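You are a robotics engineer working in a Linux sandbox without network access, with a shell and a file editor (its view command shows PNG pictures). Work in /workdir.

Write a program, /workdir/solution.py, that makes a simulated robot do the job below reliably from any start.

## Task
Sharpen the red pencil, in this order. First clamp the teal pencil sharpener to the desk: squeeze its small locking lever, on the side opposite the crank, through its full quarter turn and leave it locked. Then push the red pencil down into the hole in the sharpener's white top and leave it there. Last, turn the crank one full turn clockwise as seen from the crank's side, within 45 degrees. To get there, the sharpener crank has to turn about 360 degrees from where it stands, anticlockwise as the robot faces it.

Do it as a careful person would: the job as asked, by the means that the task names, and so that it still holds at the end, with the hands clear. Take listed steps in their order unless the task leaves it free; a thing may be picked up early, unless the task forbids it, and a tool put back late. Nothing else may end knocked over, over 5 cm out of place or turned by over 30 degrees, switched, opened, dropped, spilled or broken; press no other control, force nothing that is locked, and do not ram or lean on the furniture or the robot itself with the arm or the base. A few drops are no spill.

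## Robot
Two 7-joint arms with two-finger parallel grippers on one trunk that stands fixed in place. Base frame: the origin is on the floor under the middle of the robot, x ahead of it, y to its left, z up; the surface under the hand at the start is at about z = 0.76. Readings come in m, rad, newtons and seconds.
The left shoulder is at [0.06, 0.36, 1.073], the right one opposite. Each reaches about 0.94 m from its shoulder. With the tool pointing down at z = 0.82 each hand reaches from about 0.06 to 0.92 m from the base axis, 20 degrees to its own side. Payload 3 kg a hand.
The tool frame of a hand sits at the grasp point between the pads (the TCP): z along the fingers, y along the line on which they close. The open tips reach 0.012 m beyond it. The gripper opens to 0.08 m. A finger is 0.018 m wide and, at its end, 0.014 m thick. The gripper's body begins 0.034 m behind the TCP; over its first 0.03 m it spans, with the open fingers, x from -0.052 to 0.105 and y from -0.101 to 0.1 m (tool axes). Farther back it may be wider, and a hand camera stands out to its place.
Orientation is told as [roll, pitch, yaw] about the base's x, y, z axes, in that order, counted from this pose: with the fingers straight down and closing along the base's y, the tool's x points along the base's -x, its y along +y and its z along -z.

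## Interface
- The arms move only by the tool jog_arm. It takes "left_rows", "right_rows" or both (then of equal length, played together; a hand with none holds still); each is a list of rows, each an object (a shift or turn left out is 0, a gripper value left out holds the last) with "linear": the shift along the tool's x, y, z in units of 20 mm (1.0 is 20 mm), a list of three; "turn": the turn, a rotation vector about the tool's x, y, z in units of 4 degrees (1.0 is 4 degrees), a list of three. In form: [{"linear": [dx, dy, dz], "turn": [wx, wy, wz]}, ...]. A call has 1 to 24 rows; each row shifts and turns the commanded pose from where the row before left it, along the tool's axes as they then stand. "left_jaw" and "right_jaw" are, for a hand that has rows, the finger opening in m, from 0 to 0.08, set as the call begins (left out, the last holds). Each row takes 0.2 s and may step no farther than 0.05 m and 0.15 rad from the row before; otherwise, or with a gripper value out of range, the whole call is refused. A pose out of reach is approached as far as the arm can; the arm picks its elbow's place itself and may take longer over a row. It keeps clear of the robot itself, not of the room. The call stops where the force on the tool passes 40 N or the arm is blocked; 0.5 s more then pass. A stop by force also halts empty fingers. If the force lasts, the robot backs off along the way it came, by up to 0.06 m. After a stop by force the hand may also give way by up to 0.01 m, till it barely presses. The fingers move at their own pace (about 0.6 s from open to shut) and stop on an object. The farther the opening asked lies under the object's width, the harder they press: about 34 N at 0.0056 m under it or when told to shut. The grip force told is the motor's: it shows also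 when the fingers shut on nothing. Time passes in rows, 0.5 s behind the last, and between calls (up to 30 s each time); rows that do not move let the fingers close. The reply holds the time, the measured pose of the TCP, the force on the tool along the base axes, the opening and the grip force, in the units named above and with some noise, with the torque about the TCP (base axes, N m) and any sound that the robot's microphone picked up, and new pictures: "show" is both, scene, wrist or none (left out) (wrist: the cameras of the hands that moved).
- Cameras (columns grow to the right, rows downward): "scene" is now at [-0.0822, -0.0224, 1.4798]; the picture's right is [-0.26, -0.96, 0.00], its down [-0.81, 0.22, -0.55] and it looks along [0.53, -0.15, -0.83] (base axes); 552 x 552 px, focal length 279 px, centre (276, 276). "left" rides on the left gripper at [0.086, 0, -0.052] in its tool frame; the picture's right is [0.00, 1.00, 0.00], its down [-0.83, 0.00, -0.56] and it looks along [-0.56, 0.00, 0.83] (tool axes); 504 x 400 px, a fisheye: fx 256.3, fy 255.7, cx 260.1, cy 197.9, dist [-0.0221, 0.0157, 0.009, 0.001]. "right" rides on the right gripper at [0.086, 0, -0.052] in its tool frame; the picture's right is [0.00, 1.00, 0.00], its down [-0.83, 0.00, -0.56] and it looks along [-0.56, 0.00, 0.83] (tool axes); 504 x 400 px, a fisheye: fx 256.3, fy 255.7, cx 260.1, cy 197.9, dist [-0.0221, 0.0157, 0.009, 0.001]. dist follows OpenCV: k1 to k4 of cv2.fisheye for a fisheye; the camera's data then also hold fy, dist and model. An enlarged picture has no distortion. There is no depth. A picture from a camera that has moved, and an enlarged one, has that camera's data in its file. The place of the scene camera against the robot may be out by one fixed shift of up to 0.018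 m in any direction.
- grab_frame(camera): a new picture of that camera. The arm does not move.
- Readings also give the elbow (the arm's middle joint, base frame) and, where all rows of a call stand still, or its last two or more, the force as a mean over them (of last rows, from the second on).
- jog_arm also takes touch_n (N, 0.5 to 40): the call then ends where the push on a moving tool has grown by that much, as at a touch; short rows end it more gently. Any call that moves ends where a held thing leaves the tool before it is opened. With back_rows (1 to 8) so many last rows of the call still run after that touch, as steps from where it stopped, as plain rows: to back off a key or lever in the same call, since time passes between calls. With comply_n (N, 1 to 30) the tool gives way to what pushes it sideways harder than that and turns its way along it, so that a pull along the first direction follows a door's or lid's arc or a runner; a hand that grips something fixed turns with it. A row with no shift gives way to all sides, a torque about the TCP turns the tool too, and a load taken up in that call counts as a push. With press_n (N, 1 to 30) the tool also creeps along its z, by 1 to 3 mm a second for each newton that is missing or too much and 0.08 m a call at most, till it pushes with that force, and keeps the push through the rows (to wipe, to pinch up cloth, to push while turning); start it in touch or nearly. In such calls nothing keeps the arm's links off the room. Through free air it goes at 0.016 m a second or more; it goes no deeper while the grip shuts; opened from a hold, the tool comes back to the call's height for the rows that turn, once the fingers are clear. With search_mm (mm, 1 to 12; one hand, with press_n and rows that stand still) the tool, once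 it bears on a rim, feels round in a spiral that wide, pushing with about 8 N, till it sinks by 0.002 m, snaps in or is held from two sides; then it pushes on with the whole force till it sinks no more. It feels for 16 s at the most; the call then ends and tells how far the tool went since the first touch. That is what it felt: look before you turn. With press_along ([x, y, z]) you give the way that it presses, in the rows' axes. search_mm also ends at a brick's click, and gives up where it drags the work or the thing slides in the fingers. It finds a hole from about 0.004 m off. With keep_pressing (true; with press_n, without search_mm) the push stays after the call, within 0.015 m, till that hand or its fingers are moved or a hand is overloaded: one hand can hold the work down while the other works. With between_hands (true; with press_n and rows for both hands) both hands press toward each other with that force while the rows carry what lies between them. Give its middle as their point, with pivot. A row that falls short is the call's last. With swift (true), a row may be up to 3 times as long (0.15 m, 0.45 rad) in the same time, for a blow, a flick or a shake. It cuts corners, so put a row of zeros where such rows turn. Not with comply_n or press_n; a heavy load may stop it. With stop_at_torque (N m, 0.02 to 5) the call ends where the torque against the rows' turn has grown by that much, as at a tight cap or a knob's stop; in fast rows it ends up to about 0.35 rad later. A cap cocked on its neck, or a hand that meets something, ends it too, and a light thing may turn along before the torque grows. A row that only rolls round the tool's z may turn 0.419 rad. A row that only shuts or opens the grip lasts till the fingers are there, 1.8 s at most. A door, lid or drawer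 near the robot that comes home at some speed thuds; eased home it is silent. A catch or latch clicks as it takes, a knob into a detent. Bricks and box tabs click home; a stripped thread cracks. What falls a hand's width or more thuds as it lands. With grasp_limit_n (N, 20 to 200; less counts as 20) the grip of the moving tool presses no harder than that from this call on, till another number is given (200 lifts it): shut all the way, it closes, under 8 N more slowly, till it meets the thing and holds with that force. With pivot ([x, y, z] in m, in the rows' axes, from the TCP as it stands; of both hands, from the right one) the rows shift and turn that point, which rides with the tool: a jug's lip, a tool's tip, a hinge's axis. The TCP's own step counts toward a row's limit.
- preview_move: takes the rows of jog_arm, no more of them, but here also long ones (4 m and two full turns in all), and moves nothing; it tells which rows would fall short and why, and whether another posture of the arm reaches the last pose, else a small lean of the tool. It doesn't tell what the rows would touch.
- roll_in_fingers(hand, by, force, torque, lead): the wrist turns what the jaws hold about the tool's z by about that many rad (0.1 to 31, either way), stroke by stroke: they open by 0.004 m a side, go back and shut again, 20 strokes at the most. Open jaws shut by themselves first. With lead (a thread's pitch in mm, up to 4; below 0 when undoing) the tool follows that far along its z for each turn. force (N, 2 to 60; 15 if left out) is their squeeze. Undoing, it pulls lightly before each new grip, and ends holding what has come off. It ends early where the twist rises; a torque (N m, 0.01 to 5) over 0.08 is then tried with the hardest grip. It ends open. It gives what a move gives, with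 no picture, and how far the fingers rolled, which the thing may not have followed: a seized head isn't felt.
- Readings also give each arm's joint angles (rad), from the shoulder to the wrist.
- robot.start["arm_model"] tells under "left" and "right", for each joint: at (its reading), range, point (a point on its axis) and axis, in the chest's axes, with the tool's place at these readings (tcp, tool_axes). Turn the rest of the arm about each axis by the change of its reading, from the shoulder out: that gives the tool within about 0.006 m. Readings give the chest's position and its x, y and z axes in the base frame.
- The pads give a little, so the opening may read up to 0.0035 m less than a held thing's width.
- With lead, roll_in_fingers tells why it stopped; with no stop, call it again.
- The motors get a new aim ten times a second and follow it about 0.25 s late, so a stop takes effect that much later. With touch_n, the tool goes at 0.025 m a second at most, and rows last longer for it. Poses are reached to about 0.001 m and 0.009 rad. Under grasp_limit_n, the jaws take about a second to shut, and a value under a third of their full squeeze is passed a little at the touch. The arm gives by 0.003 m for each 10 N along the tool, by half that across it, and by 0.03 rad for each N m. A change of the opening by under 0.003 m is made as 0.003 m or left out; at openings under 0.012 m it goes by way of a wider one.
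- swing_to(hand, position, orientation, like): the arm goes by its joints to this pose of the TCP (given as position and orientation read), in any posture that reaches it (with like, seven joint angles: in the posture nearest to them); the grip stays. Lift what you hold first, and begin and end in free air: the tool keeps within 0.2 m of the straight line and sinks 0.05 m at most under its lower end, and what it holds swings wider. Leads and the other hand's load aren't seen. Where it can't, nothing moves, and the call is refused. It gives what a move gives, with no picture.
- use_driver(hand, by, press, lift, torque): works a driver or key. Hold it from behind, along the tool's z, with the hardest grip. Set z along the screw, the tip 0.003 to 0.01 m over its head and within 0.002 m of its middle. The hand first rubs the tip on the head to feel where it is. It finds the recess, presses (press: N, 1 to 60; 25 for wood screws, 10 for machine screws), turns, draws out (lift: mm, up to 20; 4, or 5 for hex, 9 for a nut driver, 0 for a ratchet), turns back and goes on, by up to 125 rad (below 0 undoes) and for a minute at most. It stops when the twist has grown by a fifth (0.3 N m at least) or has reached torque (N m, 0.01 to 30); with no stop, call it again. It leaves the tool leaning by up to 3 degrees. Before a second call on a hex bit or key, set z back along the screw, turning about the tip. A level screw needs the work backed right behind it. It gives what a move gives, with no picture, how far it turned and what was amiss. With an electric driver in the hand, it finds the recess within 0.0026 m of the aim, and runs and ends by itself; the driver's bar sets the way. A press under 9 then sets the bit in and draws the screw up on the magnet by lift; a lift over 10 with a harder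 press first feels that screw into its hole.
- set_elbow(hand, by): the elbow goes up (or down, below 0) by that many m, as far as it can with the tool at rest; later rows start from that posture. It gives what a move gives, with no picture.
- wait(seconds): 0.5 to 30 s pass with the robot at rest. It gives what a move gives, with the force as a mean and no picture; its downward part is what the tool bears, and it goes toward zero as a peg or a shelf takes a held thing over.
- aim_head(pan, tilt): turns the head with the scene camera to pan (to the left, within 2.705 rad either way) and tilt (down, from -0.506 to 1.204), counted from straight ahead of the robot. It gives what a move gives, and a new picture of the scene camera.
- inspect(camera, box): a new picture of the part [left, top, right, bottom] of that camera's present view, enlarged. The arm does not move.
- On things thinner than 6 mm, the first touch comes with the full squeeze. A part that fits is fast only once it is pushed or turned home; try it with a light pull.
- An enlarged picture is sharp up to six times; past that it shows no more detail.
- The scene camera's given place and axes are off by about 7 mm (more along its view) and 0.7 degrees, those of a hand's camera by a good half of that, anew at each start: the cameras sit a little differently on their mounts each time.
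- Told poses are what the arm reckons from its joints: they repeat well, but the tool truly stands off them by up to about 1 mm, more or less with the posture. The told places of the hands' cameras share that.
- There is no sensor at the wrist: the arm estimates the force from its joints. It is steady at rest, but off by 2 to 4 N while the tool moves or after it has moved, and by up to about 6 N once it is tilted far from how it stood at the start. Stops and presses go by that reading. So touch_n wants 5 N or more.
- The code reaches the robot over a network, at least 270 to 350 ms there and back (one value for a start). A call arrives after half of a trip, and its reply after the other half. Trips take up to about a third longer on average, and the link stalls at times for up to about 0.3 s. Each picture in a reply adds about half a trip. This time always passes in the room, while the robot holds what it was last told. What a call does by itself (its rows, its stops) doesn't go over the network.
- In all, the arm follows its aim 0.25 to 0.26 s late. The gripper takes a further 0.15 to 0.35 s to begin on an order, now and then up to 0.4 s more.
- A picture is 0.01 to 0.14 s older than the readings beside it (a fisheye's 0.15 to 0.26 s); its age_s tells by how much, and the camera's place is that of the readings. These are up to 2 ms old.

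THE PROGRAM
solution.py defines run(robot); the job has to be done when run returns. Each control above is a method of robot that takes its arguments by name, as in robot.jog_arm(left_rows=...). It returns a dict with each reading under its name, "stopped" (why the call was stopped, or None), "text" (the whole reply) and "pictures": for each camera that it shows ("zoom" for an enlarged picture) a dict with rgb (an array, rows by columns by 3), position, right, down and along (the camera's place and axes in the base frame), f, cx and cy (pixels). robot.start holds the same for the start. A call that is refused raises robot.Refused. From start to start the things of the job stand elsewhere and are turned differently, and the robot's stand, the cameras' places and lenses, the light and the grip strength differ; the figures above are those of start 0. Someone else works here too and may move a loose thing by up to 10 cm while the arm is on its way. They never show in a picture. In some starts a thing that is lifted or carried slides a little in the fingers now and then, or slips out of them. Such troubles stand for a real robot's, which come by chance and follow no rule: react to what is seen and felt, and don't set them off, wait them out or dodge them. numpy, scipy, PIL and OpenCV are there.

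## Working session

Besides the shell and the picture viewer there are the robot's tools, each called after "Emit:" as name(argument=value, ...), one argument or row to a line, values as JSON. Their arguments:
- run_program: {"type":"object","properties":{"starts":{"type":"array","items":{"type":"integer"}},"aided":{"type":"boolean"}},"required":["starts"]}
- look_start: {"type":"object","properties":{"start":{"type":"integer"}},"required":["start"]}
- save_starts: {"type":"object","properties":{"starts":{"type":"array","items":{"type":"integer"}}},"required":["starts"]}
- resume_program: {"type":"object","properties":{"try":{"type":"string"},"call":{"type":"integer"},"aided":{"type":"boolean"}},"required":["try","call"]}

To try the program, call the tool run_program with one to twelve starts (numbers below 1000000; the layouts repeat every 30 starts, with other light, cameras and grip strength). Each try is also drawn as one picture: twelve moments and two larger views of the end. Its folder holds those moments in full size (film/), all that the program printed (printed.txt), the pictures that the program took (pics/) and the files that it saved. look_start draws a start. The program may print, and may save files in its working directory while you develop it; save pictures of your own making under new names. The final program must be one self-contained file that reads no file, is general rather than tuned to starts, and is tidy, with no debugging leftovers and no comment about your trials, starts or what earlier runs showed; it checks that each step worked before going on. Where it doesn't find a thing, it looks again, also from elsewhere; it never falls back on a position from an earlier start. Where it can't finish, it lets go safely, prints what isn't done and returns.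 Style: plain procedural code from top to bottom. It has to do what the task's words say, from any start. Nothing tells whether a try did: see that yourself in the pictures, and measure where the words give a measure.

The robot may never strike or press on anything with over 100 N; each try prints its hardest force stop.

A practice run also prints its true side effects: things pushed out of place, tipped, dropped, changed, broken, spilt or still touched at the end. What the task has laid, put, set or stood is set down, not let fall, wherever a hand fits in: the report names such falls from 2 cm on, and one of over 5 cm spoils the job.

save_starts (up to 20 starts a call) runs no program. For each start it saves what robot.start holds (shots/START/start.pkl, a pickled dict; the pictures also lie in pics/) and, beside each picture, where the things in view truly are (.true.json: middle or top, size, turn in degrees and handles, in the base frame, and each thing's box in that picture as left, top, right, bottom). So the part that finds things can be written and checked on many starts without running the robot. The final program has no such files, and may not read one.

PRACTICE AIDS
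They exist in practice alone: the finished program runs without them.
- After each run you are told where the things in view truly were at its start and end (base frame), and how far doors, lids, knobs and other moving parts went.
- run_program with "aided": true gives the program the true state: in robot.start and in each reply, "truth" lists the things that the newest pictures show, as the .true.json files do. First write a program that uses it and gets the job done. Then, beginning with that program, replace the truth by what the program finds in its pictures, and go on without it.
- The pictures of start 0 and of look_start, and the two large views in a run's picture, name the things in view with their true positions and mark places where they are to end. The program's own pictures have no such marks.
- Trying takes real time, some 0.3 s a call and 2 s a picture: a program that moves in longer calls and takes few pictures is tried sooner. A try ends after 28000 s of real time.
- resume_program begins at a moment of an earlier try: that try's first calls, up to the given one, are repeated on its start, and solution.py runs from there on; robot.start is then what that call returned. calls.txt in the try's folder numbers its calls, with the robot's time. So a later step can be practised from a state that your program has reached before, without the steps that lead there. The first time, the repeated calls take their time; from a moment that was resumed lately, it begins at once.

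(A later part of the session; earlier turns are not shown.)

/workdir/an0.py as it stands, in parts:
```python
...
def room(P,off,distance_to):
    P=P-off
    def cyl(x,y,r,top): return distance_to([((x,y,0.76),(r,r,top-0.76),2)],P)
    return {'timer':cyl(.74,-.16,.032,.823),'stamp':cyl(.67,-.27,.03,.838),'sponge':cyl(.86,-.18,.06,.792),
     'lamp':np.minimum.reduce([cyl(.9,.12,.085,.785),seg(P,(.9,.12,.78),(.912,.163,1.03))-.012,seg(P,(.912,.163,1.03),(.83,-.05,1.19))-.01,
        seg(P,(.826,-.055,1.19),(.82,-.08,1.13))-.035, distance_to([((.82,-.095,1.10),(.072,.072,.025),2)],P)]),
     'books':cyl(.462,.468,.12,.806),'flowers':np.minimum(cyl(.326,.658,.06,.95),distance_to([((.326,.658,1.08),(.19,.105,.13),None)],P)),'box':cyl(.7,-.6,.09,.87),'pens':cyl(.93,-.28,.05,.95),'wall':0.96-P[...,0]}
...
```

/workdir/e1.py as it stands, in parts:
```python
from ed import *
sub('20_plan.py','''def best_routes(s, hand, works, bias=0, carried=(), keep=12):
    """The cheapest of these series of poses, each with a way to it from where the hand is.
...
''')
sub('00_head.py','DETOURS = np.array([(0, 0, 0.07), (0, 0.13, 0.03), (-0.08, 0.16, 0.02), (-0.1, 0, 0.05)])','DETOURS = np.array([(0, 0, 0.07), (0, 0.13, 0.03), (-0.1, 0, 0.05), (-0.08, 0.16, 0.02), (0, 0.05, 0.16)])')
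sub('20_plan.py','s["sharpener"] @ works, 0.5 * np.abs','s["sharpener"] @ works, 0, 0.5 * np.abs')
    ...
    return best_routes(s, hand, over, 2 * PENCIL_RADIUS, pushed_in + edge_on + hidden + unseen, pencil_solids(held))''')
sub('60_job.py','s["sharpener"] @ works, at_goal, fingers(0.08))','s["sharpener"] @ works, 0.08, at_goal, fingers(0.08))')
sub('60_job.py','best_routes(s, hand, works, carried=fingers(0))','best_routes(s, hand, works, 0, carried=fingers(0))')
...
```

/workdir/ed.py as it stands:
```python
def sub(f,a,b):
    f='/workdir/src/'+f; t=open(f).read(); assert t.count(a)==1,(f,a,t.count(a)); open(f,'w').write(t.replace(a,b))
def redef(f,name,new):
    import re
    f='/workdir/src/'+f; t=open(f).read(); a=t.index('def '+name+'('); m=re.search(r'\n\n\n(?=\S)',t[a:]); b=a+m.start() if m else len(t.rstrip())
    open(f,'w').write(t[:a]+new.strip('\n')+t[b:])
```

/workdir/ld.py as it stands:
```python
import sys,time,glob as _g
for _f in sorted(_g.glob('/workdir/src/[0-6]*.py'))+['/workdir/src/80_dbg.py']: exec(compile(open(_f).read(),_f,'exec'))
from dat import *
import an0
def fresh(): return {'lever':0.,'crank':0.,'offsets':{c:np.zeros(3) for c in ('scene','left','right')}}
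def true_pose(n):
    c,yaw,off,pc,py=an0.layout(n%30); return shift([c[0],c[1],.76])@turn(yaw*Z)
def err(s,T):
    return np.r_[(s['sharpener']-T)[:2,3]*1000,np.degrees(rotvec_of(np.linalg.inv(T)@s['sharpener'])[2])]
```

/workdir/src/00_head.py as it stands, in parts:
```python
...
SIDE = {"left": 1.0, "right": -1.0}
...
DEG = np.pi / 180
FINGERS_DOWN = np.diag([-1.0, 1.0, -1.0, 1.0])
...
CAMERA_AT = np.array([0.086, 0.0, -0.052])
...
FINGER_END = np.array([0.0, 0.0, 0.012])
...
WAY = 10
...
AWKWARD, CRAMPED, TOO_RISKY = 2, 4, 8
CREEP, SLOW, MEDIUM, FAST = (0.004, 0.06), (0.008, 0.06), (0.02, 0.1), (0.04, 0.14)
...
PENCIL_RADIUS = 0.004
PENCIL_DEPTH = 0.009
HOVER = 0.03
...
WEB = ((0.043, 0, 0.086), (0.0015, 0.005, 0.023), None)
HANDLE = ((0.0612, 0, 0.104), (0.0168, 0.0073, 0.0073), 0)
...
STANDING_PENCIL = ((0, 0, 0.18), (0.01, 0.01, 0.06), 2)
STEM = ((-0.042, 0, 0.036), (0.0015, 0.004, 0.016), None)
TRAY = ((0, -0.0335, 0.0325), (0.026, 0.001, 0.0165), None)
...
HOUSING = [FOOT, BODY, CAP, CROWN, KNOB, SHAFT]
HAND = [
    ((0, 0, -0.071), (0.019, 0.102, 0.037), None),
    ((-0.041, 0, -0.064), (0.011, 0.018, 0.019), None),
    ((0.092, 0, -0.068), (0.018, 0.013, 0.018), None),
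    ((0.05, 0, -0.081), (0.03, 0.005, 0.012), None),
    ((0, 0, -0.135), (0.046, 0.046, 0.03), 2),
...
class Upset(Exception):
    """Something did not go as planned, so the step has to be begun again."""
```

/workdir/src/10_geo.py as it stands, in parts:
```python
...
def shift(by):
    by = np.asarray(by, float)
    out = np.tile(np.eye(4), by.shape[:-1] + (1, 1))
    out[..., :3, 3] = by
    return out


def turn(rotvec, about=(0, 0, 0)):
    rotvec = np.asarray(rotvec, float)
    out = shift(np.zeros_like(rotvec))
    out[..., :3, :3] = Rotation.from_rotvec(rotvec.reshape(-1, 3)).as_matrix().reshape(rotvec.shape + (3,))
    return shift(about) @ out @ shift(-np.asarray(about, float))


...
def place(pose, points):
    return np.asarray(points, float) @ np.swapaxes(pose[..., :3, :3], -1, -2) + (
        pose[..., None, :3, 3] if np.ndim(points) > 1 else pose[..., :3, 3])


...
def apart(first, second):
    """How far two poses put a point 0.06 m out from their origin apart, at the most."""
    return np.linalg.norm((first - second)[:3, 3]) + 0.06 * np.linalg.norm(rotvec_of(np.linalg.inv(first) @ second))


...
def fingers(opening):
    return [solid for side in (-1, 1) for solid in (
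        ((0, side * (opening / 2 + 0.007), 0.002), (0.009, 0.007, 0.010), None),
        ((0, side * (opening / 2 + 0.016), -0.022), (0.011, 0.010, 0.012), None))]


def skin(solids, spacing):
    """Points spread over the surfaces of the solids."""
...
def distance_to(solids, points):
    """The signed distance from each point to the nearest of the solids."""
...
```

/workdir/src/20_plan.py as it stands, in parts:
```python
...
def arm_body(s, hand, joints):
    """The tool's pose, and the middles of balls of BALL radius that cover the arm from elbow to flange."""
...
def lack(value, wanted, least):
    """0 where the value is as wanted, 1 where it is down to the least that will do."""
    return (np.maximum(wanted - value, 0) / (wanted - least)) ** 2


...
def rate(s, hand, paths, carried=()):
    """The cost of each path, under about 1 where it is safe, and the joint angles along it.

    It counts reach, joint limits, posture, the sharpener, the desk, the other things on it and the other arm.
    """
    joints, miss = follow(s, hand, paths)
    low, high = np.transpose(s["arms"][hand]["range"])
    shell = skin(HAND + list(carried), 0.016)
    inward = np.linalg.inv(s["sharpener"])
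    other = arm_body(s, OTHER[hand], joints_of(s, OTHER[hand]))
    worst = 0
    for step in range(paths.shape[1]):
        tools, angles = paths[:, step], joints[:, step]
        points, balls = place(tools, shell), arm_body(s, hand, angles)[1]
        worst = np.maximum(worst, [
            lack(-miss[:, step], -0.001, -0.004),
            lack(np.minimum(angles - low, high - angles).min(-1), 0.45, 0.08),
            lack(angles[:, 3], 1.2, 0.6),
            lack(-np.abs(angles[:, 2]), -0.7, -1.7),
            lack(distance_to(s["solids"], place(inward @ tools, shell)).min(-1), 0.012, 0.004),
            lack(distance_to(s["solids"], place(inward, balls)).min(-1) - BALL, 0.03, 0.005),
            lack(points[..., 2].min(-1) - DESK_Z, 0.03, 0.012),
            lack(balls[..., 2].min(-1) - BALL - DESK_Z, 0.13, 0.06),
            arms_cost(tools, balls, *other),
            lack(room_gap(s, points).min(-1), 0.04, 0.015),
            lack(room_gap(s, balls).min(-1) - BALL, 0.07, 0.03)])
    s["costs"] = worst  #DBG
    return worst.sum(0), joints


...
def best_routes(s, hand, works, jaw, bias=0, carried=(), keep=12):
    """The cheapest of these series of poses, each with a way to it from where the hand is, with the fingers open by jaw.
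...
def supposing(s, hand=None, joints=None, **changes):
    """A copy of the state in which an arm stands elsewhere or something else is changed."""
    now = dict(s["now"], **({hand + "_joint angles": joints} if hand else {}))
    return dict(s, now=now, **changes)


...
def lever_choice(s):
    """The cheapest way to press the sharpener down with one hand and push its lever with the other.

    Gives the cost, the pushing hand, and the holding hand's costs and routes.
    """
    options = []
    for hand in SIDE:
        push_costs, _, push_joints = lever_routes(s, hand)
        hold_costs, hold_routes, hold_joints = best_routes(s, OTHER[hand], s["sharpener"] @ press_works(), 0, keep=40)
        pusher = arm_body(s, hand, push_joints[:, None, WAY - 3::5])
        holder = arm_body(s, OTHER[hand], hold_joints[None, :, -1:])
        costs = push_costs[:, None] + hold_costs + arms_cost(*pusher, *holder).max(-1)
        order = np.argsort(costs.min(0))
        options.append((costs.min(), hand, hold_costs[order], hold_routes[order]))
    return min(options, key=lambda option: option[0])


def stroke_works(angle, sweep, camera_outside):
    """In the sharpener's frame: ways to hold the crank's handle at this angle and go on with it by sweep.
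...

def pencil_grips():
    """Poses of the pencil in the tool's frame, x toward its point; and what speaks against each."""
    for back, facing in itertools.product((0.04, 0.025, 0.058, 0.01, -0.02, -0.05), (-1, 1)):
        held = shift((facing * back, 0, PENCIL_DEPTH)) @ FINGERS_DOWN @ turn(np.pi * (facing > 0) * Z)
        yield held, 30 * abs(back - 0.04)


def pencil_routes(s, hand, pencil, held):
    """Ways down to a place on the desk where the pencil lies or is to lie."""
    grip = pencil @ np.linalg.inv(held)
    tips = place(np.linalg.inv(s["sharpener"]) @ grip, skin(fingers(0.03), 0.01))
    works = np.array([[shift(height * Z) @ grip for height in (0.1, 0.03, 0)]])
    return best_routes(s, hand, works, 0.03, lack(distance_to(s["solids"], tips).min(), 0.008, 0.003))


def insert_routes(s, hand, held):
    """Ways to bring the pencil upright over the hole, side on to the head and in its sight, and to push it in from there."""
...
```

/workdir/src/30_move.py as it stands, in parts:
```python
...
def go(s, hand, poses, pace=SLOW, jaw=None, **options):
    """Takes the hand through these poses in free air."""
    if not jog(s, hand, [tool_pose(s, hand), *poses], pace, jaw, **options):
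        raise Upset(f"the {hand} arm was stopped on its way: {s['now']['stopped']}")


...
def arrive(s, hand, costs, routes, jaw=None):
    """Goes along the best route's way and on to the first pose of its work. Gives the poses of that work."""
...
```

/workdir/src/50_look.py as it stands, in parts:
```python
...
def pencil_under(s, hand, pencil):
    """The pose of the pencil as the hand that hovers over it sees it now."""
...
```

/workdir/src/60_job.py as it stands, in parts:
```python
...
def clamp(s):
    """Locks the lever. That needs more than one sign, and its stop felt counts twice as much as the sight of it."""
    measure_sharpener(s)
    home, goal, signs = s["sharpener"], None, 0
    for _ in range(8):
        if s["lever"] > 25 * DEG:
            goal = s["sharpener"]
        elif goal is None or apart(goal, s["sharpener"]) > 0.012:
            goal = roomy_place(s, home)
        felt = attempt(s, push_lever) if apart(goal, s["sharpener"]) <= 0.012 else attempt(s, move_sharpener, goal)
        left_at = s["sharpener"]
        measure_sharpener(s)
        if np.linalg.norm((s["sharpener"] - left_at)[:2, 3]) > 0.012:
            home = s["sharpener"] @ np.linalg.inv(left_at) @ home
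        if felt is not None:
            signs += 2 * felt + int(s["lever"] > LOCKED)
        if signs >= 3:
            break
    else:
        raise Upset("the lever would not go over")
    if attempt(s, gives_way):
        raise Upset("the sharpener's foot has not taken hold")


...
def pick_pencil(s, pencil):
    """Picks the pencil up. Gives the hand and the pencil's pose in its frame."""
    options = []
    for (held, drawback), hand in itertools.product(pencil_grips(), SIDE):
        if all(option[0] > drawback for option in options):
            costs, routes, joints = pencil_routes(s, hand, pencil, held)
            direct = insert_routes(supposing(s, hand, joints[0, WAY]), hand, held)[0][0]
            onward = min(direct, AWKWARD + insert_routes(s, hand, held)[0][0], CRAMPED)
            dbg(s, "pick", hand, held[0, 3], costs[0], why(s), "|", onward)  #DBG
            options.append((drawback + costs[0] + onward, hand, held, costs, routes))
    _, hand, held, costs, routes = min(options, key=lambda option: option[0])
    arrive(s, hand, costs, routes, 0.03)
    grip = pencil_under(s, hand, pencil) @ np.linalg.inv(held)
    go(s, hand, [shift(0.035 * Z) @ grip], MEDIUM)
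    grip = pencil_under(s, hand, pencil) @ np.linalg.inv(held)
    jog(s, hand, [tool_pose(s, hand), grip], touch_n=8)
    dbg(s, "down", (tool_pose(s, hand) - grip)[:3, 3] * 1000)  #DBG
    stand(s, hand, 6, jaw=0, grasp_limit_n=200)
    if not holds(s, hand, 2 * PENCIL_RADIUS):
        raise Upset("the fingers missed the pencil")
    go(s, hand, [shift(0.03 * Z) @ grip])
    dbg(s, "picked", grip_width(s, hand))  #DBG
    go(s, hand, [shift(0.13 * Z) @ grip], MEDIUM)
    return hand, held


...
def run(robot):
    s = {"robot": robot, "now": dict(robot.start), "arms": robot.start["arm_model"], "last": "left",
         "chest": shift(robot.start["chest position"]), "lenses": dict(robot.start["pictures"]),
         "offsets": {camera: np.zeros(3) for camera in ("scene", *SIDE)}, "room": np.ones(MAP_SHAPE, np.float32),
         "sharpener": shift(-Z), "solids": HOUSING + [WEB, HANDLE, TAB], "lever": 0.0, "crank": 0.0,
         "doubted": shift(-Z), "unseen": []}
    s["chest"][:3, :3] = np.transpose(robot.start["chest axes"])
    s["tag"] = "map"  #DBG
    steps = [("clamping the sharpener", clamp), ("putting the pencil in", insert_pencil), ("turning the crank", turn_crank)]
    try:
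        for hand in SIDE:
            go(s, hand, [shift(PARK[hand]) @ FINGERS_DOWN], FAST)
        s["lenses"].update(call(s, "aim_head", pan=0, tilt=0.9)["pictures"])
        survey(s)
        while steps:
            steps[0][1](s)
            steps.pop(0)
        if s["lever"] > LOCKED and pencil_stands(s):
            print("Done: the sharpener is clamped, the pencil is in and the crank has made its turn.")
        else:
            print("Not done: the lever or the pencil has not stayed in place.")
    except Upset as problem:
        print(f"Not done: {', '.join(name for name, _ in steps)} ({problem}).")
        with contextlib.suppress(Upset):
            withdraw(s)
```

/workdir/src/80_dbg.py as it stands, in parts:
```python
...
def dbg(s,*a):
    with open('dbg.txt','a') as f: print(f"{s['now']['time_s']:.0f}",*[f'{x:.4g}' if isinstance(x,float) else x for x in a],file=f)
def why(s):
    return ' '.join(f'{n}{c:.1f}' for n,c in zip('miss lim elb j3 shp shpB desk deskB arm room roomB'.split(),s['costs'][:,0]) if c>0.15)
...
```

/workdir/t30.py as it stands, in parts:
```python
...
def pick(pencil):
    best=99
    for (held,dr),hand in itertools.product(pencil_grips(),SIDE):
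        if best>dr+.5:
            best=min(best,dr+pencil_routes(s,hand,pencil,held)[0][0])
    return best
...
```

```bash
cd /workdir && grep -n "down\|SETBACK\|arrived\|hover\|measured\|moved" runs/038_start270/dbg.txt | cut -c1-200 | tail -75; awk '$1>476 && $1<490' runs/038_start270/trace.txt | cut -c1-170
```

```text
44:297 arrived left [ 0.31  0.66  0.13  1.63  0.79  1.13 -2.16] off 0.05196 [ 0.15  0.01 -0.02]
60:337 arrived left [ 0.72  0.13 -0.11  2.51  0.03  0.51 -2.13] off 0.04674 [ 0.43  1.25 -0.3 ]
61:337 hover [408.77  75.7 ] [(130.5, np.float64(130.0)), 0.05577850341796875]
62:339 hover None [(26.0, np.float64(25.500000000000004)), 0.0]
63:339 SETBACK the pencil is no longer where it was
79:390 arrived left [ 0.71  0.18 -0.01  2.42  0.01  0.54 -1.99] off 0.04809 [ 0.72  0.16 -0.1 ]
80:390 hover [402.48  22.28] [(131.0, np.float64(130.5)), -1.5191822052001953]
81:392 hover [403.48  22.54] [(131.0, np.float64(130.5)), -1.7238483428955078]
82:395 down [-0.03  0.11  0.1 ]
85:405 stopped left stopped in row 9 (left hand): the held thing left the tool; the commanded pose is now the measured one [-2.8, -0.4, -1.6]
86:405 SETBACK the left arm was stopped on its way: stopped in row 9 (left hand): the held thing left the tool; the commanded pose is now the measured one
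122:478 arrived left [ 0.57  0.3   0.14  2.24 -0.08  0.61 -1.09] off 0.02665 [0.38 0.13 0.3 ]
123:478 hover [456.15 -53.  ] [(131.5, np.float64(131.0)), -2.2248401641845703]
124:480 hover [457.19 -51.64] [(131.0, np.float64(130.5)), 0.8167028427124023]
126:482 down [-0.59  0.09 28.8 ]
127:485 SETBACK the fingers missed the pencil
163:552 arrived left [ 0.64  0.39  0.2   2.11 -0.12  0.65 -0.93] off 0.0315 [ 0.29 -0.04 -0.2 ]
164:552 hover [455.86 -54.22] [(129.0, np.float64(128.5)), -9.265571594238281]
165:554 hover [456.5  -53.78] [(128.5, np.float64(128.0)), -9.23906421661377]
167:556 down [-0.44 -0.6  31.9 ]
168:558 SETBACK the fingers missed the pencil
204:626 arrived left [ 0.62  0.3   0.1   2.24 -0.05  0.6  -1.1 ] off 0.03184 [-0.72 -0.1  -1.  ]
205:626 hover [456.15 -53.06] [(131.0, np.float64(130.5)), -0.8660411834716797]
206:628 hover [456.84 -51.86] [(131.0, np.float64(130.5)), -0.41468143463134766]
208:630 down [ 0.56 -1.59 34.7 ]
209:633 SETBACK the fingers missed the pencil
245:696 arrived left [ 0.62  0.3   0.1   2.25 -0.04  0.58 -1.11] off 0.03819 [ 1.07  0.26 -0.3 ]
246:696 hover [456.03 -52.97] [(131.0, np.float64(130.5)), -4.750087738037109]
247:698 hover [456.9  -51.36] [(131.0, np.float64(130.5)), 1.3692359924316406]
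249:700 down [ 0.05 -0.38 27.4 ]
250:703 SETBACK the fingers missed the pencil
286:766 arrived left [ 0.66  0.29  0.06  2.25 -0.03  0.59 -1.11] off 0.03943 [-0.09  0.    0.4 ]
287:766 hover [455.76 -53.16] [(131.0, np.float64(130.5)), -1.0295124053955078]
288:769 stopped left stopped in row 4 (left hand): the force on the tool passed its limit at 40 N (the readings are from after the stop); the commanded pose is now the measured one [1.6, 0.7, -0.2]
289:769 SETBACK the left arm was stopped on its way: stopped in row 4 (left hand): the force on the tool passed its limit at 40 N (the readings are from after the stop); the commanded pose is now the 
325:836 arrived left [ 0.69  0.3   0.02  2.25 -0.01  0.6  -1.13] off 0.04444 [0.52 0.09 0.  ]
326:836 hover [456.09 -52.73] [(131.0, np.float64(130.5)), -2.075540542602539]
327:838 hover [456.42 -51.74] [(131.5, np.float64(131.0)), -1.0066776275634766]
329:841 down [-0.    1.02 22.2 ]
330:843 SETBACK the fingers missed the pencil
366:909 arrived left [ 0.76  0.3  -0.04  2.25  0.02  0.59 -1.15] off 0.02734 [-0.44 -0.52  0.  ]
367:909 hover [456.26 -52.98] [(131.0, np.float64(130.5)), 1.6718902587890625]
368:911 hover [456.97 -51.58] [(130.5, np.float64(130.0)), 3.0369157791137695]
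370:914 down [ 0.23  0.93 23.3 ]
371:916 SETBACK the fingers missed the pencil
407:982 arrived left [ 0.8   0.3  -0.08  2.25  0.05  0.6  -1.17] off 0.04024 [-0.02  0.06 -0.6 ]
408:982 hover [456.02 -52.71] [(131.0, np.float64(130.5)), 2.798746109008789]
409:984 hover [456.72 -51.31] [(130.5, np.float64(130.0)), 0.3999185562133789]
411:987 down [ 1.18  0.46 22.8 ]
412:989 SETBACK the fingers missed the pencil
448:1054 arrived left [ 0.91  0.3  -0.19  2.25  0.09  0.6  -1.2 ] off 0.01466 [-0.01 -0.46  0.2 ]
449:1054 hover [456.24 -52.25] [(131.0, np.float64(130.5)), -1.1317787170410156]
450:1057 hover [456.68 -51.3 ] [(130.5, np.float64(130.0)), -0.5547027587890625]
452:1059 down [ 0.71  0.35 24.5 ]
453:1062 SETBACK the fingers missed the pencil
489:1128 arrived left [ 0.94  0.3  -0.21  2.25  0.12  0.6  -1.22] off 0.03106 [ 0.23 -0.15  0.3 ]
490:1128 hover [456.1  -53.25] [(131.0, np.float64(130.5)), 0.09438896179199219]
491:1131 hover [456.8  -51.85] [(131.5, np.float64(131.0)), 2.6977291107177734]
493:1133 down [-0.24 -0.89 28.8 ]
494:1136 SETBACK the fingers missed the pencil
530:1205 arrived left [ 0.99  0.31 -0.27  2.25  0.14  0.6  -1.23] off 0.009413 [ 0.09  0.87 -0.6 ]
531:1205 hover [456.12 -53.  ] [(131.0, np.float64(130.5)), 1.2354049682617188]
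532:1207 hover [456.7  -51.51] [(131.5, np.float64(131.0)), 1.8030414581298828]
534:1209 down [ 0.04 -0.92 29.3 ]
535:1212 SETBACK the fingers missed the pencil
571:1275 arrived left [ 1.04  0.31 -0.32  2.25  0.16  0.61 -1.25] off 0.01751 [0.1 0.3 0.7]
572:1275 hover [456.1  -52.73] [(131.0, np.float64(130.5)), -1.437948226928711]
573:1277 hover [456.7  -51.56] [(131.0, np.float64(130.5)), 2.4600419998168945]
575:1280 down [ 0.45  0.03 22.  ]
576:1283 SETBACK the fingers missed the pencil
612:1346 arrived left [ 1.09  0.32 -0.37  2.25  0.2   0.6  -1.28] off 0.0276 [ 1.11  0.12 -0.1 ]
613:1346 hover [456.04 -52.77] [(131.0, np.float64(130.5)), -1.8188953399658203]
614:1348 hover [456.61 -51.79] [(131.5, np.float64(131.0)), -1.6716041564941406]
616:1350 down [-0.57  0.49 24.3 ]
617:1353 SETBACK the fingers missed the pencil
477.5 | [470.1   3.1 873.3] [  -0.3    0.2 -106.4] F[1.8, -0.9, 0.9] T[0.21, 0.21, 0.23] w0.0303 J[0.569, 0.302, 0.145, 2.241, -0.077, 0.609, -1.087] | [ 380.1 -419.9 111
480.0 | [472.1   3.6 808.2] [   0.2   -0.1 -106.2] F[-0.4, 2.1, 1.1] T[-0.09, -0.02, 0.46] w0.0303 J[0.611, 0.45, 0.094, 2.232, -0.091, 0.459, -1.077] | [ 380.1 -419.9 11
482.2 | [472.6   4.2 801.8] [   0.6   -0.4 -105.7] F[-2.3, 5.5, 2.7] T[-0.48, -0.27, 0.25] w0.0303 J[0.609, 0.464, 0.093, 2.234, -0.094, 0.435, -1.066] | [ 380.2 -419.8 1
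484.7 | [472.5   4.  802.2] [   0.4   -0.4 -105.6] F[-2.3, 6.3, 4.3] T[-0.57, -0.22, 0.31] w0.0 J[0.609, 0.464, 0.094, 2.231, -0.093, 0.442, -1.068] | [ 380.1 -419.8 1119
488.0 | [472.1   3.1 861.3] [   0.    -0.1 -106.1] F[1.6, 0.6, -0.9] T[-0.2, 0.32, -0.12] w0.0 J[0.588, 0.328, 0.122, 2.241, -0.072, 0.574, -1.089] | [ 380.2 -420.  1119.
```

View /workdir/runs/038_start270/film.png

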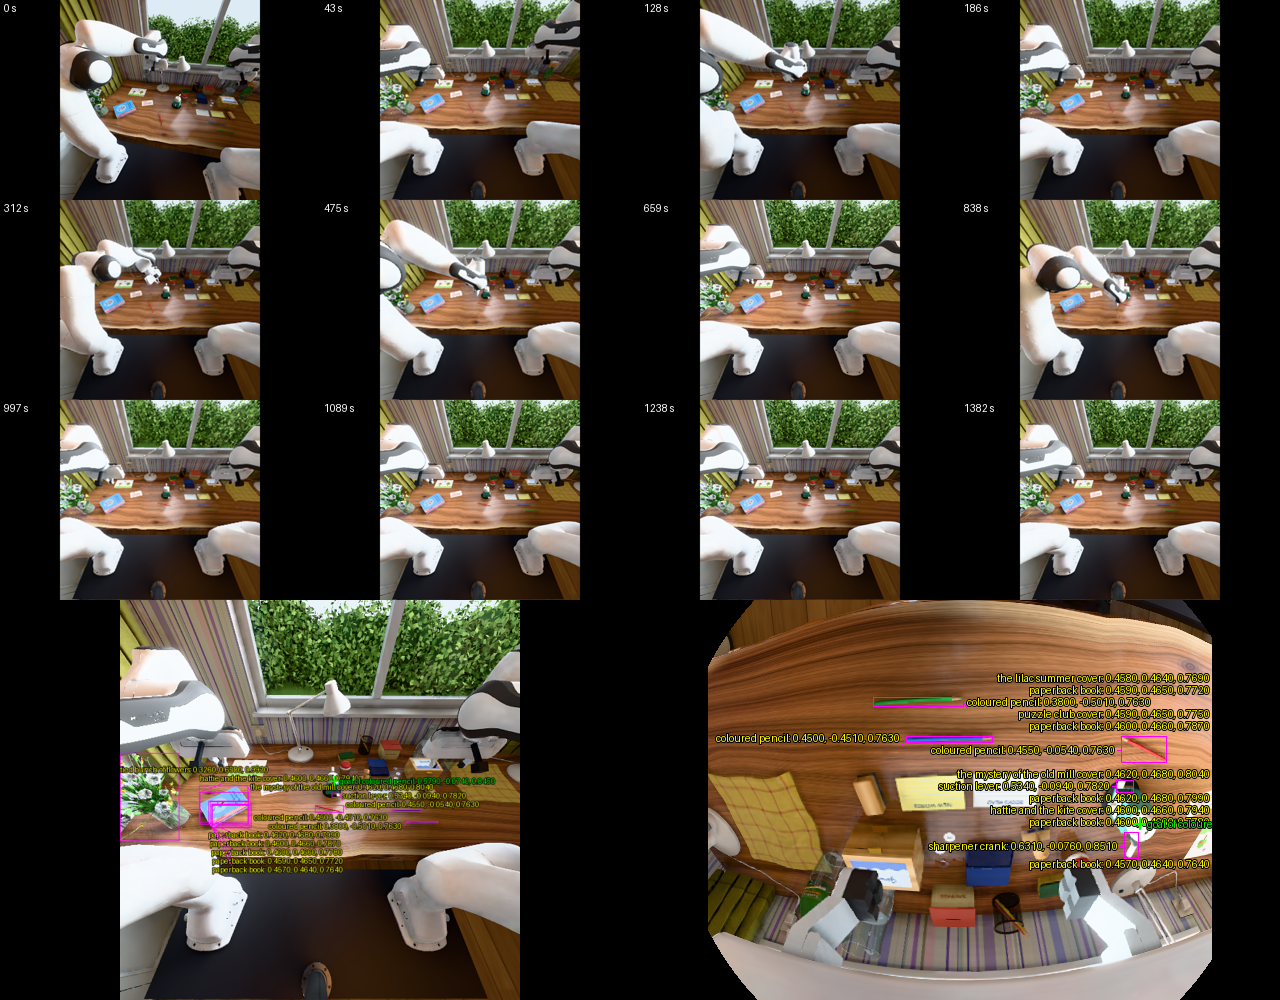

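```bash
cd /workdir && for f in $(grep -l "held thing left\|not to be seen" runs/0[23]*/dbg.txt); do echo "== $f"; grep  "measured\|picked\|held thing left the tool; the commanded pose is now the measured one \[\|close .* [0-9.]* \[ *-*[0-9]\|not to be seen" $f | awk '/measured \[/{m=$0;next}{if(m){print substr(m,1,40);m=""};print substr($0,1,70)}' | head -12; done
```

```text
== runs/030_start165/dbg.txt
192 measured [605.72 125.52] err  lever 
232 close right 0 54.143265 [ 328.36 -229.87] [(130.5, np.float64(130.
277 close right 95 5.473633 [ 299.34 -279.45] [(131.0, np.float64(130.
297 close right 50 66.98685 [ 450.02 -402.  ] [(119.0, np.float64(118.
340 close right 95 6.137375 [ 299.38 -279.66] [(131.0, np.float64(130.
356 close right 0 37.127106 [ 449.87 -401.5 ] [(121.5, np.float64(127.
377 picked 0.0065
415 SETBACK the pencil in the fingers is not to be seen
501 close right -40 1.8527412 [1077.   -561.71] [(71.5, np.float64(71.
570 SETBACK the red pencil is not to be seen
647 close right -40 12.032354 [1064.29 -552.36] [(75.0, np.float64(74.
742 close right -40 0.1509552 [1083.14 -564.98] [(65.0, np.float64(64.
== runs/030_start167/dbg.txt
189 measured [609.78  52.49] err  lever 
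230 close left 0 130.48053 [303.51  77.85] [(131.5, np.float64(131.0))
272 close left 0 49.50879 [311.2  -22.77] [(131.5, np.float64(131.0)),
295 picked 0.0064
297 stopped left stopped in row 4 (left hand): the held thing left the
297 SETBACK the left arm was stopped on its way: stopped in row 4 (lef
324 close left 0 50.80066 [311.92 -22.93] [(131.5, np.float64(131.0)),
346 picked 0.0062
== runs/031_start199/dbg.txt
191 measured [635.81 162.5 ] err  lever 
228 close right 0 58.390465 [ 325.85 -132.06] [(130.5, np.float64(130.
252 picked 0.0067
254 stopped left stopped in row 5 (left hand): the held thing left the
254 SETBACK the left arm was stopped on its way: stopped in row 5 (lef
281 close right 0 51.044685 [ 329.07 -130.37] [(131.0, np.float64(130.
326 close right 0 47.336143 [ 400.62 -113.7 ] [(131.5, np.float64(131.
349 picked 0.0067
== runs/034_start199/dbg.txt
189 measured [635.43 163.15] err  lever 
225 close right 0 52.60318 [ 326.23 -131.74] [(131.5, np.float64(131.0
249 picked 0.0067
254 stopped left stopped in row 12 (left hand): the held thing left th
254 SETBACK the left arm was stopped on its way: stopped in row 12 (le
279 close right 0 22.01642 [443.23 -96.5 ] [(131.0, np.float64(130.5))
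301 picked 0.0067
== runs/034_start202/dbg.txt
187 measured [605.12 -59.17] err  lever 
227 close left 0 19.210184 [372.18  55.09] [(134.0, np.float64(133.5))
250 picked 0.0065
254 stopped left stopped in row 3 (left hand): the held thing left the
254 SETBACK the left arm was stopped on its way: stopped in row 3 (lef
284 close left 0 20.707102 [403.97  20.5 ] [(134.0, np.float64(133.5))
306 picked 0.0065
== runs/034_start208/dbg.txt
192 measured [635.95  43.59] err  lever 
229 close left 0 13.86006 [298.33  -0.56] [(135.0, np.float64(134.5)),
234 close left 50 23.9354 [298.62  -0.57] [(135.0, np.float64(134.5)),
257 picked 0.0064
280 SETBACK the pencil in the fingers is not to be seen
310 close left 0 14.48678 [297.03   2.55] [(135.0, np.float64(134.5)),
314 close left 50 23.87886 [297.11   2.91] [(135.0, np.float64(134.5))
338 picked 0.0064
357 stopped left stopped in row 2 (left hand): the held thing left the
357 SETBACK the pencil in the fingers is not to be seen
383 close left 0 16.224218 [314.17  11.98] [(135.0, np.float64(134.5))
406 picked 0.0064
== runs/035_start219/dbg.txt
189 measured [635.54  42.9 ] err  lever 
226 close right 0 38.85328 [264.64 -80.53] [(133.5, np.float64(133.0))
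250 picked 0.0065
255 stopped left stopped in row 11 (left hand): the held thing left th
255 SETBACK the left arm was stopped on its way: stopped in row 11 (le
280 close right 0 17.145718 [386.98 -82.64] [(134.5, np.float64(134.0)
303 picked 0.0065
== runs/036_start229/dbg.txt
188 measured [636.52 163.05] err  lever 
223 close right 0 54.944046 [ 329.27 -132.85] [(137.0, np.float64(136.
247 stopped left stopped in row 4 (left hand): the held thing left the
247 SETBACK the left arm was stopped on its way: stopped in row 4 (lef
274 close right 0 58.556183 [ 333.67 -139.17] [(137.0, np.float64(136.
298 picked 0.0064
== runs/036_start236/dbg.txt
191 measured [634.4  37.8] err  lever 90
228 close right 0 47.250145 [ 325.85 -247.13] [(134.5, np.float64(134.
415 SETBACK the red pencil is not to be seen
583 SETBACK the red pencil is not to be seen
746 SETBACK the red pencil is not to be seen
918 SETBACK the red pencil is not to be seen
1060 close right 50 9.228531 [ 988.92 -273.27] [(104.5, np.float64(104
1064 close right 95 9.228531 [ 988.92 -273.27] [(104.5, np.float64(104
1069 close right -40 9.228531 [ 988.92 -273.27] [(104.5, np.float64(10
1076 SETBACK the red pencil is not to be seen
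1234 close right 50 0.67915726 [ 985.72 -281.88] [(116.5, np.float64(1
1237 close right 95 0.19614506 [ 972.43 -281.55] [(116.5, np.float64(1
== runs/038_start270/dbg.txt
282 measured [579.43 -72.02] err  lever 
322 close left 0 34.92983 [407.21  77.17] [(130.5, np.float64(130.0)),
374 close left 0 35.669693 [400.75  23.56] [(130.0, np.float64(129.5))
399 picked 0.0066
405 stopped left stopped in row 9 (left hand): the held thing left the
405 SETBACK the left arm was stopped on its way: stopped in row 9 (lef
437 close left 0 29.573502 [453.52 -52.72] [(130.0, np.float64(129.5))
517 close left 0 24.33862 [452.98 -53.15] [(130.0, np.float64(129.5)),
590 close left 0 25.66194 [453.42 -52.49] [(129.5, np.float64(129.0)),
664 close left 0 25.146498 [453.82 -52.55] [(129.5, np.float64(129.0))
733 close left 0 25.2141 [453.89 -52.82] [(130.0, np.float64(129.5)), 
769 stopped left stopped in row 4 (left hand): the force on the tool p
== runs/038_start289/dbg.txt
212 measured [636.2  163.21] err  lever 
250 close right 0 23.527153 [ 326.03 -134.45] [(131.5, np.float64(131.
275 picked 0.0062
284 stopped left stopped in row 24 (left hand): the held thing left th
284 SETBACK the left arm was stopped on its way: stopped in row 24 (le
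311 close left 0 14.177498 [595.46  -4.48] [(133.0, np.float64(132.5))
315 close left 50 25.315798 [595.52  -4.2 ] [(133.0, np.float64(132.5)
341 picked 0.0066
```

```bash
cd /workdir && cat > e2.py <<'EOF'
from ed import *
sub('20_plan.py','''        points, balls = place(tools, shell), arm_body(s, hand, angles)[1]
''','''        points, balls = place(tools, shell), arm_body(s, hand, angles)[1]
        gap = distance_to(s["solids"], place(inward @ tools, shell)).min(-1)
''')
sub('20_plan.py','''            lack(distance_to(s["solids"], place(inward @ tools, shell)).min(-1), 0.012, 0.004),
''','''            lack(gap, 0.012, 0.004) + lack(gap, 0.004, 0.003),
''')
redef('20_plan.py','pencil_grips','''
def pencil_grips():
    """Poses of the pencil in the tool's frame, x toward its point; and what speaks against each.

    The grips near its ends and with the hand pitched are for a pencil that lies close to something.
    """
    for pitch, back, facing in itertools.product((0, -12, 25), (0.04, 0.025, 0.06, 0.01, -0.02, -0.052), (-1, 1)):
        lowest = FINGER_END - 0.009 * np.sign(pitch) * X
        level_tool = shift(lowest) @ turn(-pitch * DEG * Y) @ shift((facing * back - lowest[0], 0, -PENCIL_SUNK))
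        yield level_tool @ FINGERS_DOWN @ turn(np.pi * (facing > 0) * Z), min(30 * abs(back - 0.04), 1.5) + abs(pitch) / 25
''')
sub('00_head.py','PENCIL_DEPTH = 0.009','PENCIL_SUNK = 0.003')
redef('20_plan.py','pencil_routes','''
def pencil_routes(s, hand, pencil, held):
    """Ways down to a place on the desk where the pencil lies or is to lie."""
    grip = pencil @ np.linalg.inv(held)
    tips = place(np.linalg.inv(s["sharpener"]) @ grip, skin(fingers(0.03), 0.01))
    missed = sum(apart(grip, pose) < 0.015 for pose in s["missed"])
    works = np.array([[shift(height * Z) @ grip for height in (0.1, 0.03, 0)]])
    return best_routes(s, hand, works, 0.03, lack(distance_to(s["solids"], tips).min(), 0.008, 0.005) + 2 * missed)
''')
sub('60_job.py','''    options = []
    for (held, drawback), hand in itertools.product(pencil_grips(), SIDE):
        if all(option[0] > drawback for option in options):
            costs, routes, joints = pencil_routes(s, hand, pencil, held)
            direct = insert_routes(supposing(s, hand, joints[0, WAY]), hand, held)[0][0]
            onward = min(direct, AWKWARD + insert_routes(s, hand, held)[0][0], CRAMPED)
            dbg(s, "pick", hand, held[0, 3], costs[0], why(s), "|", onward)  #DBG
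            options.append((drawback + costs[0] + onward, hand, held, costs, routes))
    _, hand, held, costs, routes = min(options, key=lambda option: option[0])
    arrive(s, hand, costs, routes, 0.03)
    grip = pencil_under(s, hand, pencil) @ np.linalg.inv(held)
    go(s, hand, [shift(0.035 * Z) @ grip], MEDIUM)
''','''    hand, held, costs, routes = pencil_choice(s, pencil)
    arrive(s, hand, costs, routes, 0.03)
    grip = pencil_under(s, hand, pencil) @ np.linalg.inv(held)
    go(s, hand, [shift(0.035 * Z) @ grip], touch_n=12)
''')
sub('60_job.py','''        raise Upset("the fingers missed the pencil")''','''        s["missed"].append(grip)
        raise Upset("the fingers missed the pencil")''')
sub('60_job.py','"unseen": []}','"unseen": [], "missed": []}')
open('src/20_plan.py','a').write('''def pencil_choice(s, pencil):
    """The hand and grip with which it is cheapest to pick the pencil up and put it in, and the routes to that grip.

    A grip with which it can't be put in still serves to lay it where there is more room.
    """
    picks = [(drawback, hand, held, *pencil_routes(s, hand, pencil, held))
             for (held, drawback), hand in itertools.product(pencil_grips(), SIDE)]
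    options = []
    for drawback, hand, held, costs, routes, joints in sorted(picks, key=lambda pick: pick[0] + pick[3][0]):
        if all(option[0] > drawback + costs[0] for option in options):
            direct = insert_routes(supposing(s, hand, joints[0, WAY]), hand, held)[0][0]
            onward = min(direct, AWKWARD + insert_routes(s, hand, held)[0][0], CRAMPED)
            dbg(s, "pick", hand, held[:3, 3], held[2, 0], costs[0], "|", onward)  #DBG
            options.append((drawback + costs[0] + onward, hand, held, costs, routes))
    return min(options, key=lambda option: option[0])[1:]


''')
sub('00_head.py','STEM = (','LOCKED_TAB = ((-0.049, -0.032, 0.022), (0.008, 0.008, 0.003), None)\nSTEM = (')
sub('60_job.py','''        raise Upset("the lever would not go over")
''','''        raise Upset("the lever would not go over")
    s["solids"] = HOUSING + [WEB, HANDLE, LOCKED_TAB]
''')
EOF
python e2.py; tail -c 1500 src/20_plan.py; cat > t31.py <<'EOF'
from ld import *
for held,d in pencil_grips():
    g=shift([0,0,.004])@np.linalg.inv(held)
    P=place(g,skin(fingers(.03),.002)); H=place(g,skin(HAND,.005))
    print(f'{d:.2f} tcp',g[:3,3]*1000,'z',g[:3,2],'low',round(P[:,2].min()*1000,1),'hand',round(H[:,2].min()*1000,1), 'cam',place(g,CAMERA_AT)*1000)
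EOF
python t31.py
```

```text
arm_body(s, hand, follow(s, hand, over)[0])[1]
    sight = np.linspace(s["lenses"]["scene"]["position"], mouth + PENCIL_LENGTH / 2 * Z, 60)[:, None]
    hidden = lack(np.linalg.norm(balls - sight, axis=-1).min(axis=(1, 2)) - BALL, 0.06, 0.01)
    unseen = sum(upright[:, :3, 2] @ way > 0.9 for way in s["unseen"])
    edge_on = lack(np.abs(upright[:, 0, 1]), 0.9, 0.5)
    return best_routes(s, hand, over, 2 * PENCIL_RADIUS, pushed_in + edge_on + hidden + unseen, pencil_solids(held))


def pencil_choice(s, pencil):
    """The hand and grip with which it is cheapest to pick the pencil up and put it in, and the routes to that grip.

    A grip with which it can't be put in still serves to lay it where there is more room.
    """
    picks = [(drawback, hand, held, *pencil_routes(s, hand, pencil, held))
             for (held, drawback), hand in itertools.product(pencil_grips(), SIDE)]
    options = []
    for drawback, hand, held, costs, routes, joints in sorted(picks, key=lambda pick: pick[0] + pick[3][0]):
        if all(option[0] > drawback + costs[0] for option in options):
            direct = insert_routes(supposing(s, hand, joints[0, WAY]), hand, held)[0][0]
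            onward = min(direct, AWKWARD + insert_routes(s, hand, held)[0][0], CRAMPED)
            dbg(s, "pick", hand, held[:3, 3], held[2, 0], costs[0], "|", onward)  #DBG
            options.append((drawback + costs[0] + onward, hand, held, costs, routes))
    return min(options, key=lambda option: option[0])[1:]


0.00 tcp [-40.   0.  13.] z [ 0.  0. -1.] low 1.0 hand 47.0 cam [-126.    0.   65.]
0.00 tcp [-40.  -0.  13.] z [ 0.  0. -1.] low 1.0 hand 47.0 cam [46.  0. 65.]
0.45 tcp [-25.   0.  13.] z [ 0.  0. -1.] low 1.0 hand 47.0 cam [-111.    0.   65.]
0.45 tcp [-25.  -0.  13.] z [ 0.  0. -1.] low 1.0 hand 47.0 cam [61.  0. 65.]
0.60 tcp [-60.   0.  13.] z [ 0.  0. -1.] low 1.0 hand 47.0 cam [-146.    0.   65.]
0.60 tcp [-60.  -0.  13.] z [ 0.  0. -1.] low 1.0 hand 47.0 cam [26.  0. 65.]
0.90 tcp [-10.   0.  13.] z [ 0.  0. -1.] low 1.0 hand 47.0 cam [-96.   0.  65.]
0.90 tcp [-10.  -0.  13.] z [ 0.  0. -1.] low 1.0 hand 47.0 cam [76.  0. 65.]
1.50 tcp [20.  0. 13.] z [ 0.  0. -1.] low 1.0 hand 47.0 cam [-66.   0.  65.]
1.50 tcp [20.  0. 13.] z [ 0.  0. -1.] low 1.0 hand 47.0 cam [106.   0.  65.]
1.50 tcp [52.  0. 13.] z [ 0.  0. -1.] low 1.0 hand 47.0 cam [-34.   0.  65.]
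1.50 tcp [52.  0. 13.] z [ 0.  0. -1.] low 1.0 hand 47.0 cam [138.   0.  65.]
0.48 tcp [-42.69   0.    14.61] z [ 0.21  0.   -0.98] low 1.0 hand 40.6 cam [-137.62    0.     47.59]
0.48 tcp [-37.31  -0.    14.61] z [-0.21 -0.   -0.98] low 1.0 hand 40.6 cam [57.62  0.   47.59]
0.93 tcp [-27.69   0.    14.61] z [ 0.21  0.   -0.98] low 1.0 hand 40.6 cam [-122.62    0.     47.59]
0.93 tcp [-22.31  -0.    14.61] z [-0.21 -0.   -0.98] low 1.0 hand 40.6 cam [72.62  0.   47.59]
1.08 tcp [-62.69   0.    14.61] z [ 0.21  0.   -0.98] low 1.0 hand 40.6 cam [-157.62    0.     47.59]
1.08 tcp [-57.31  -0.    14.61] z [-0.21 -0.   -0.98] low 1.0 hand 40.6 cam [37.62  0.   47.59]
1.38 tcp [-12.69   0.    14.61] z [ 0.21  0.   -0.98] low 1.0 hand 40.6 cam [-107.62    0.     47.59]
1.38 tcp [-7.31 -0.   14.61] z [-0.21 -0.   -0.98] low 1.0 hand 40.6 cam [87.62  0.   47.59]
1.98 tcp [17.31  0.   14.61] z [ 0.21  0.   -0.98] low 1.0 hand 40.6 cam [-77.62   0.    47.59]
1.98 tcp [22.69  0.   14.61] z [-0.21 -0.   -0.98] low 1.0 hand 40.6 cam [117.62   0.    47.59]
1.98 tcp [49.31  0.   14.61] z [ 0.21  0.   -0.98] low 1.0 hand 40.6 cam [-45.62   0.    47.59]
1.98 tcp [54.69  0.   14.61] z [-0.21 -0.   -0.98] low 1.0 hand 40.6 cam [149.62   0.    47.59]
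1.00 tcp [-34.09   0.    15.68] z [-0.42  0.   -0.91] low 1.0 hand 34.5 cam [-90.05   0.    99.15]
1.00 tcp [-45.91  -0.    15.68] z [ 0.42  0.   -0.91] low 1.0 hand 34.5 cam [10.05  0.   99.15]
1.45 tcp [-19.09   0.    15.68] z [-0.42  0.   -0.91] low 1.0 hand 34.5 cam [-75.05   0.    99.15]
1.45 tcp [-30.91  -0.    15.68] z [ 0.42  0.   -0.91] low 1.0 hand 34.5 cam [25.05  0.   99.15]
1.60 tcp [-54.09   0.    15.68] z [-0.42  0.   -0.91] low 1.0 hand 34.5 cam [-110.05    0.     99.15]
1.60 tcp [-65.91  -0.    15.68] z [ 0.42  0.   -0.91] low 1.0 hand 34.5 cam [-9.95 -0.   99.15]
1.90 tcp [-4.09  0.   15.68] z [-0.42  0.   -0.91] low 1.0 hand 34.5 cam [-60.05   0.    99.15]
1.90 tcp [-15.91  -0.    15.68] z [ 0.42  0.   -0.91] low 1.0 hand 34.5 cam [40.05  0.   99.15]
2.50 tcp [25.91  0.   15.68] z [-0.42  0.   -0.91] low 1.0 hand 34.5 cam [-30.05   0.    99.15]
2.50 tcp [14.09  0.   15.68] z [ 0.42  0.   -0.91] low 1.0 hand 34.5 cam [70.05  0.   99.15]
2.50 tcp [57.91  0.   15.68] z [-0.42  0.   -0.91] low 1.0 hand 34.5 cam [ 1.95  0.   99.15]
2.50 tcp [46.09  0.   15.68] z [ 0.42  0.   -0.91] low 1.0 hand 34.5 cam [102.05   0.    99.15]
```

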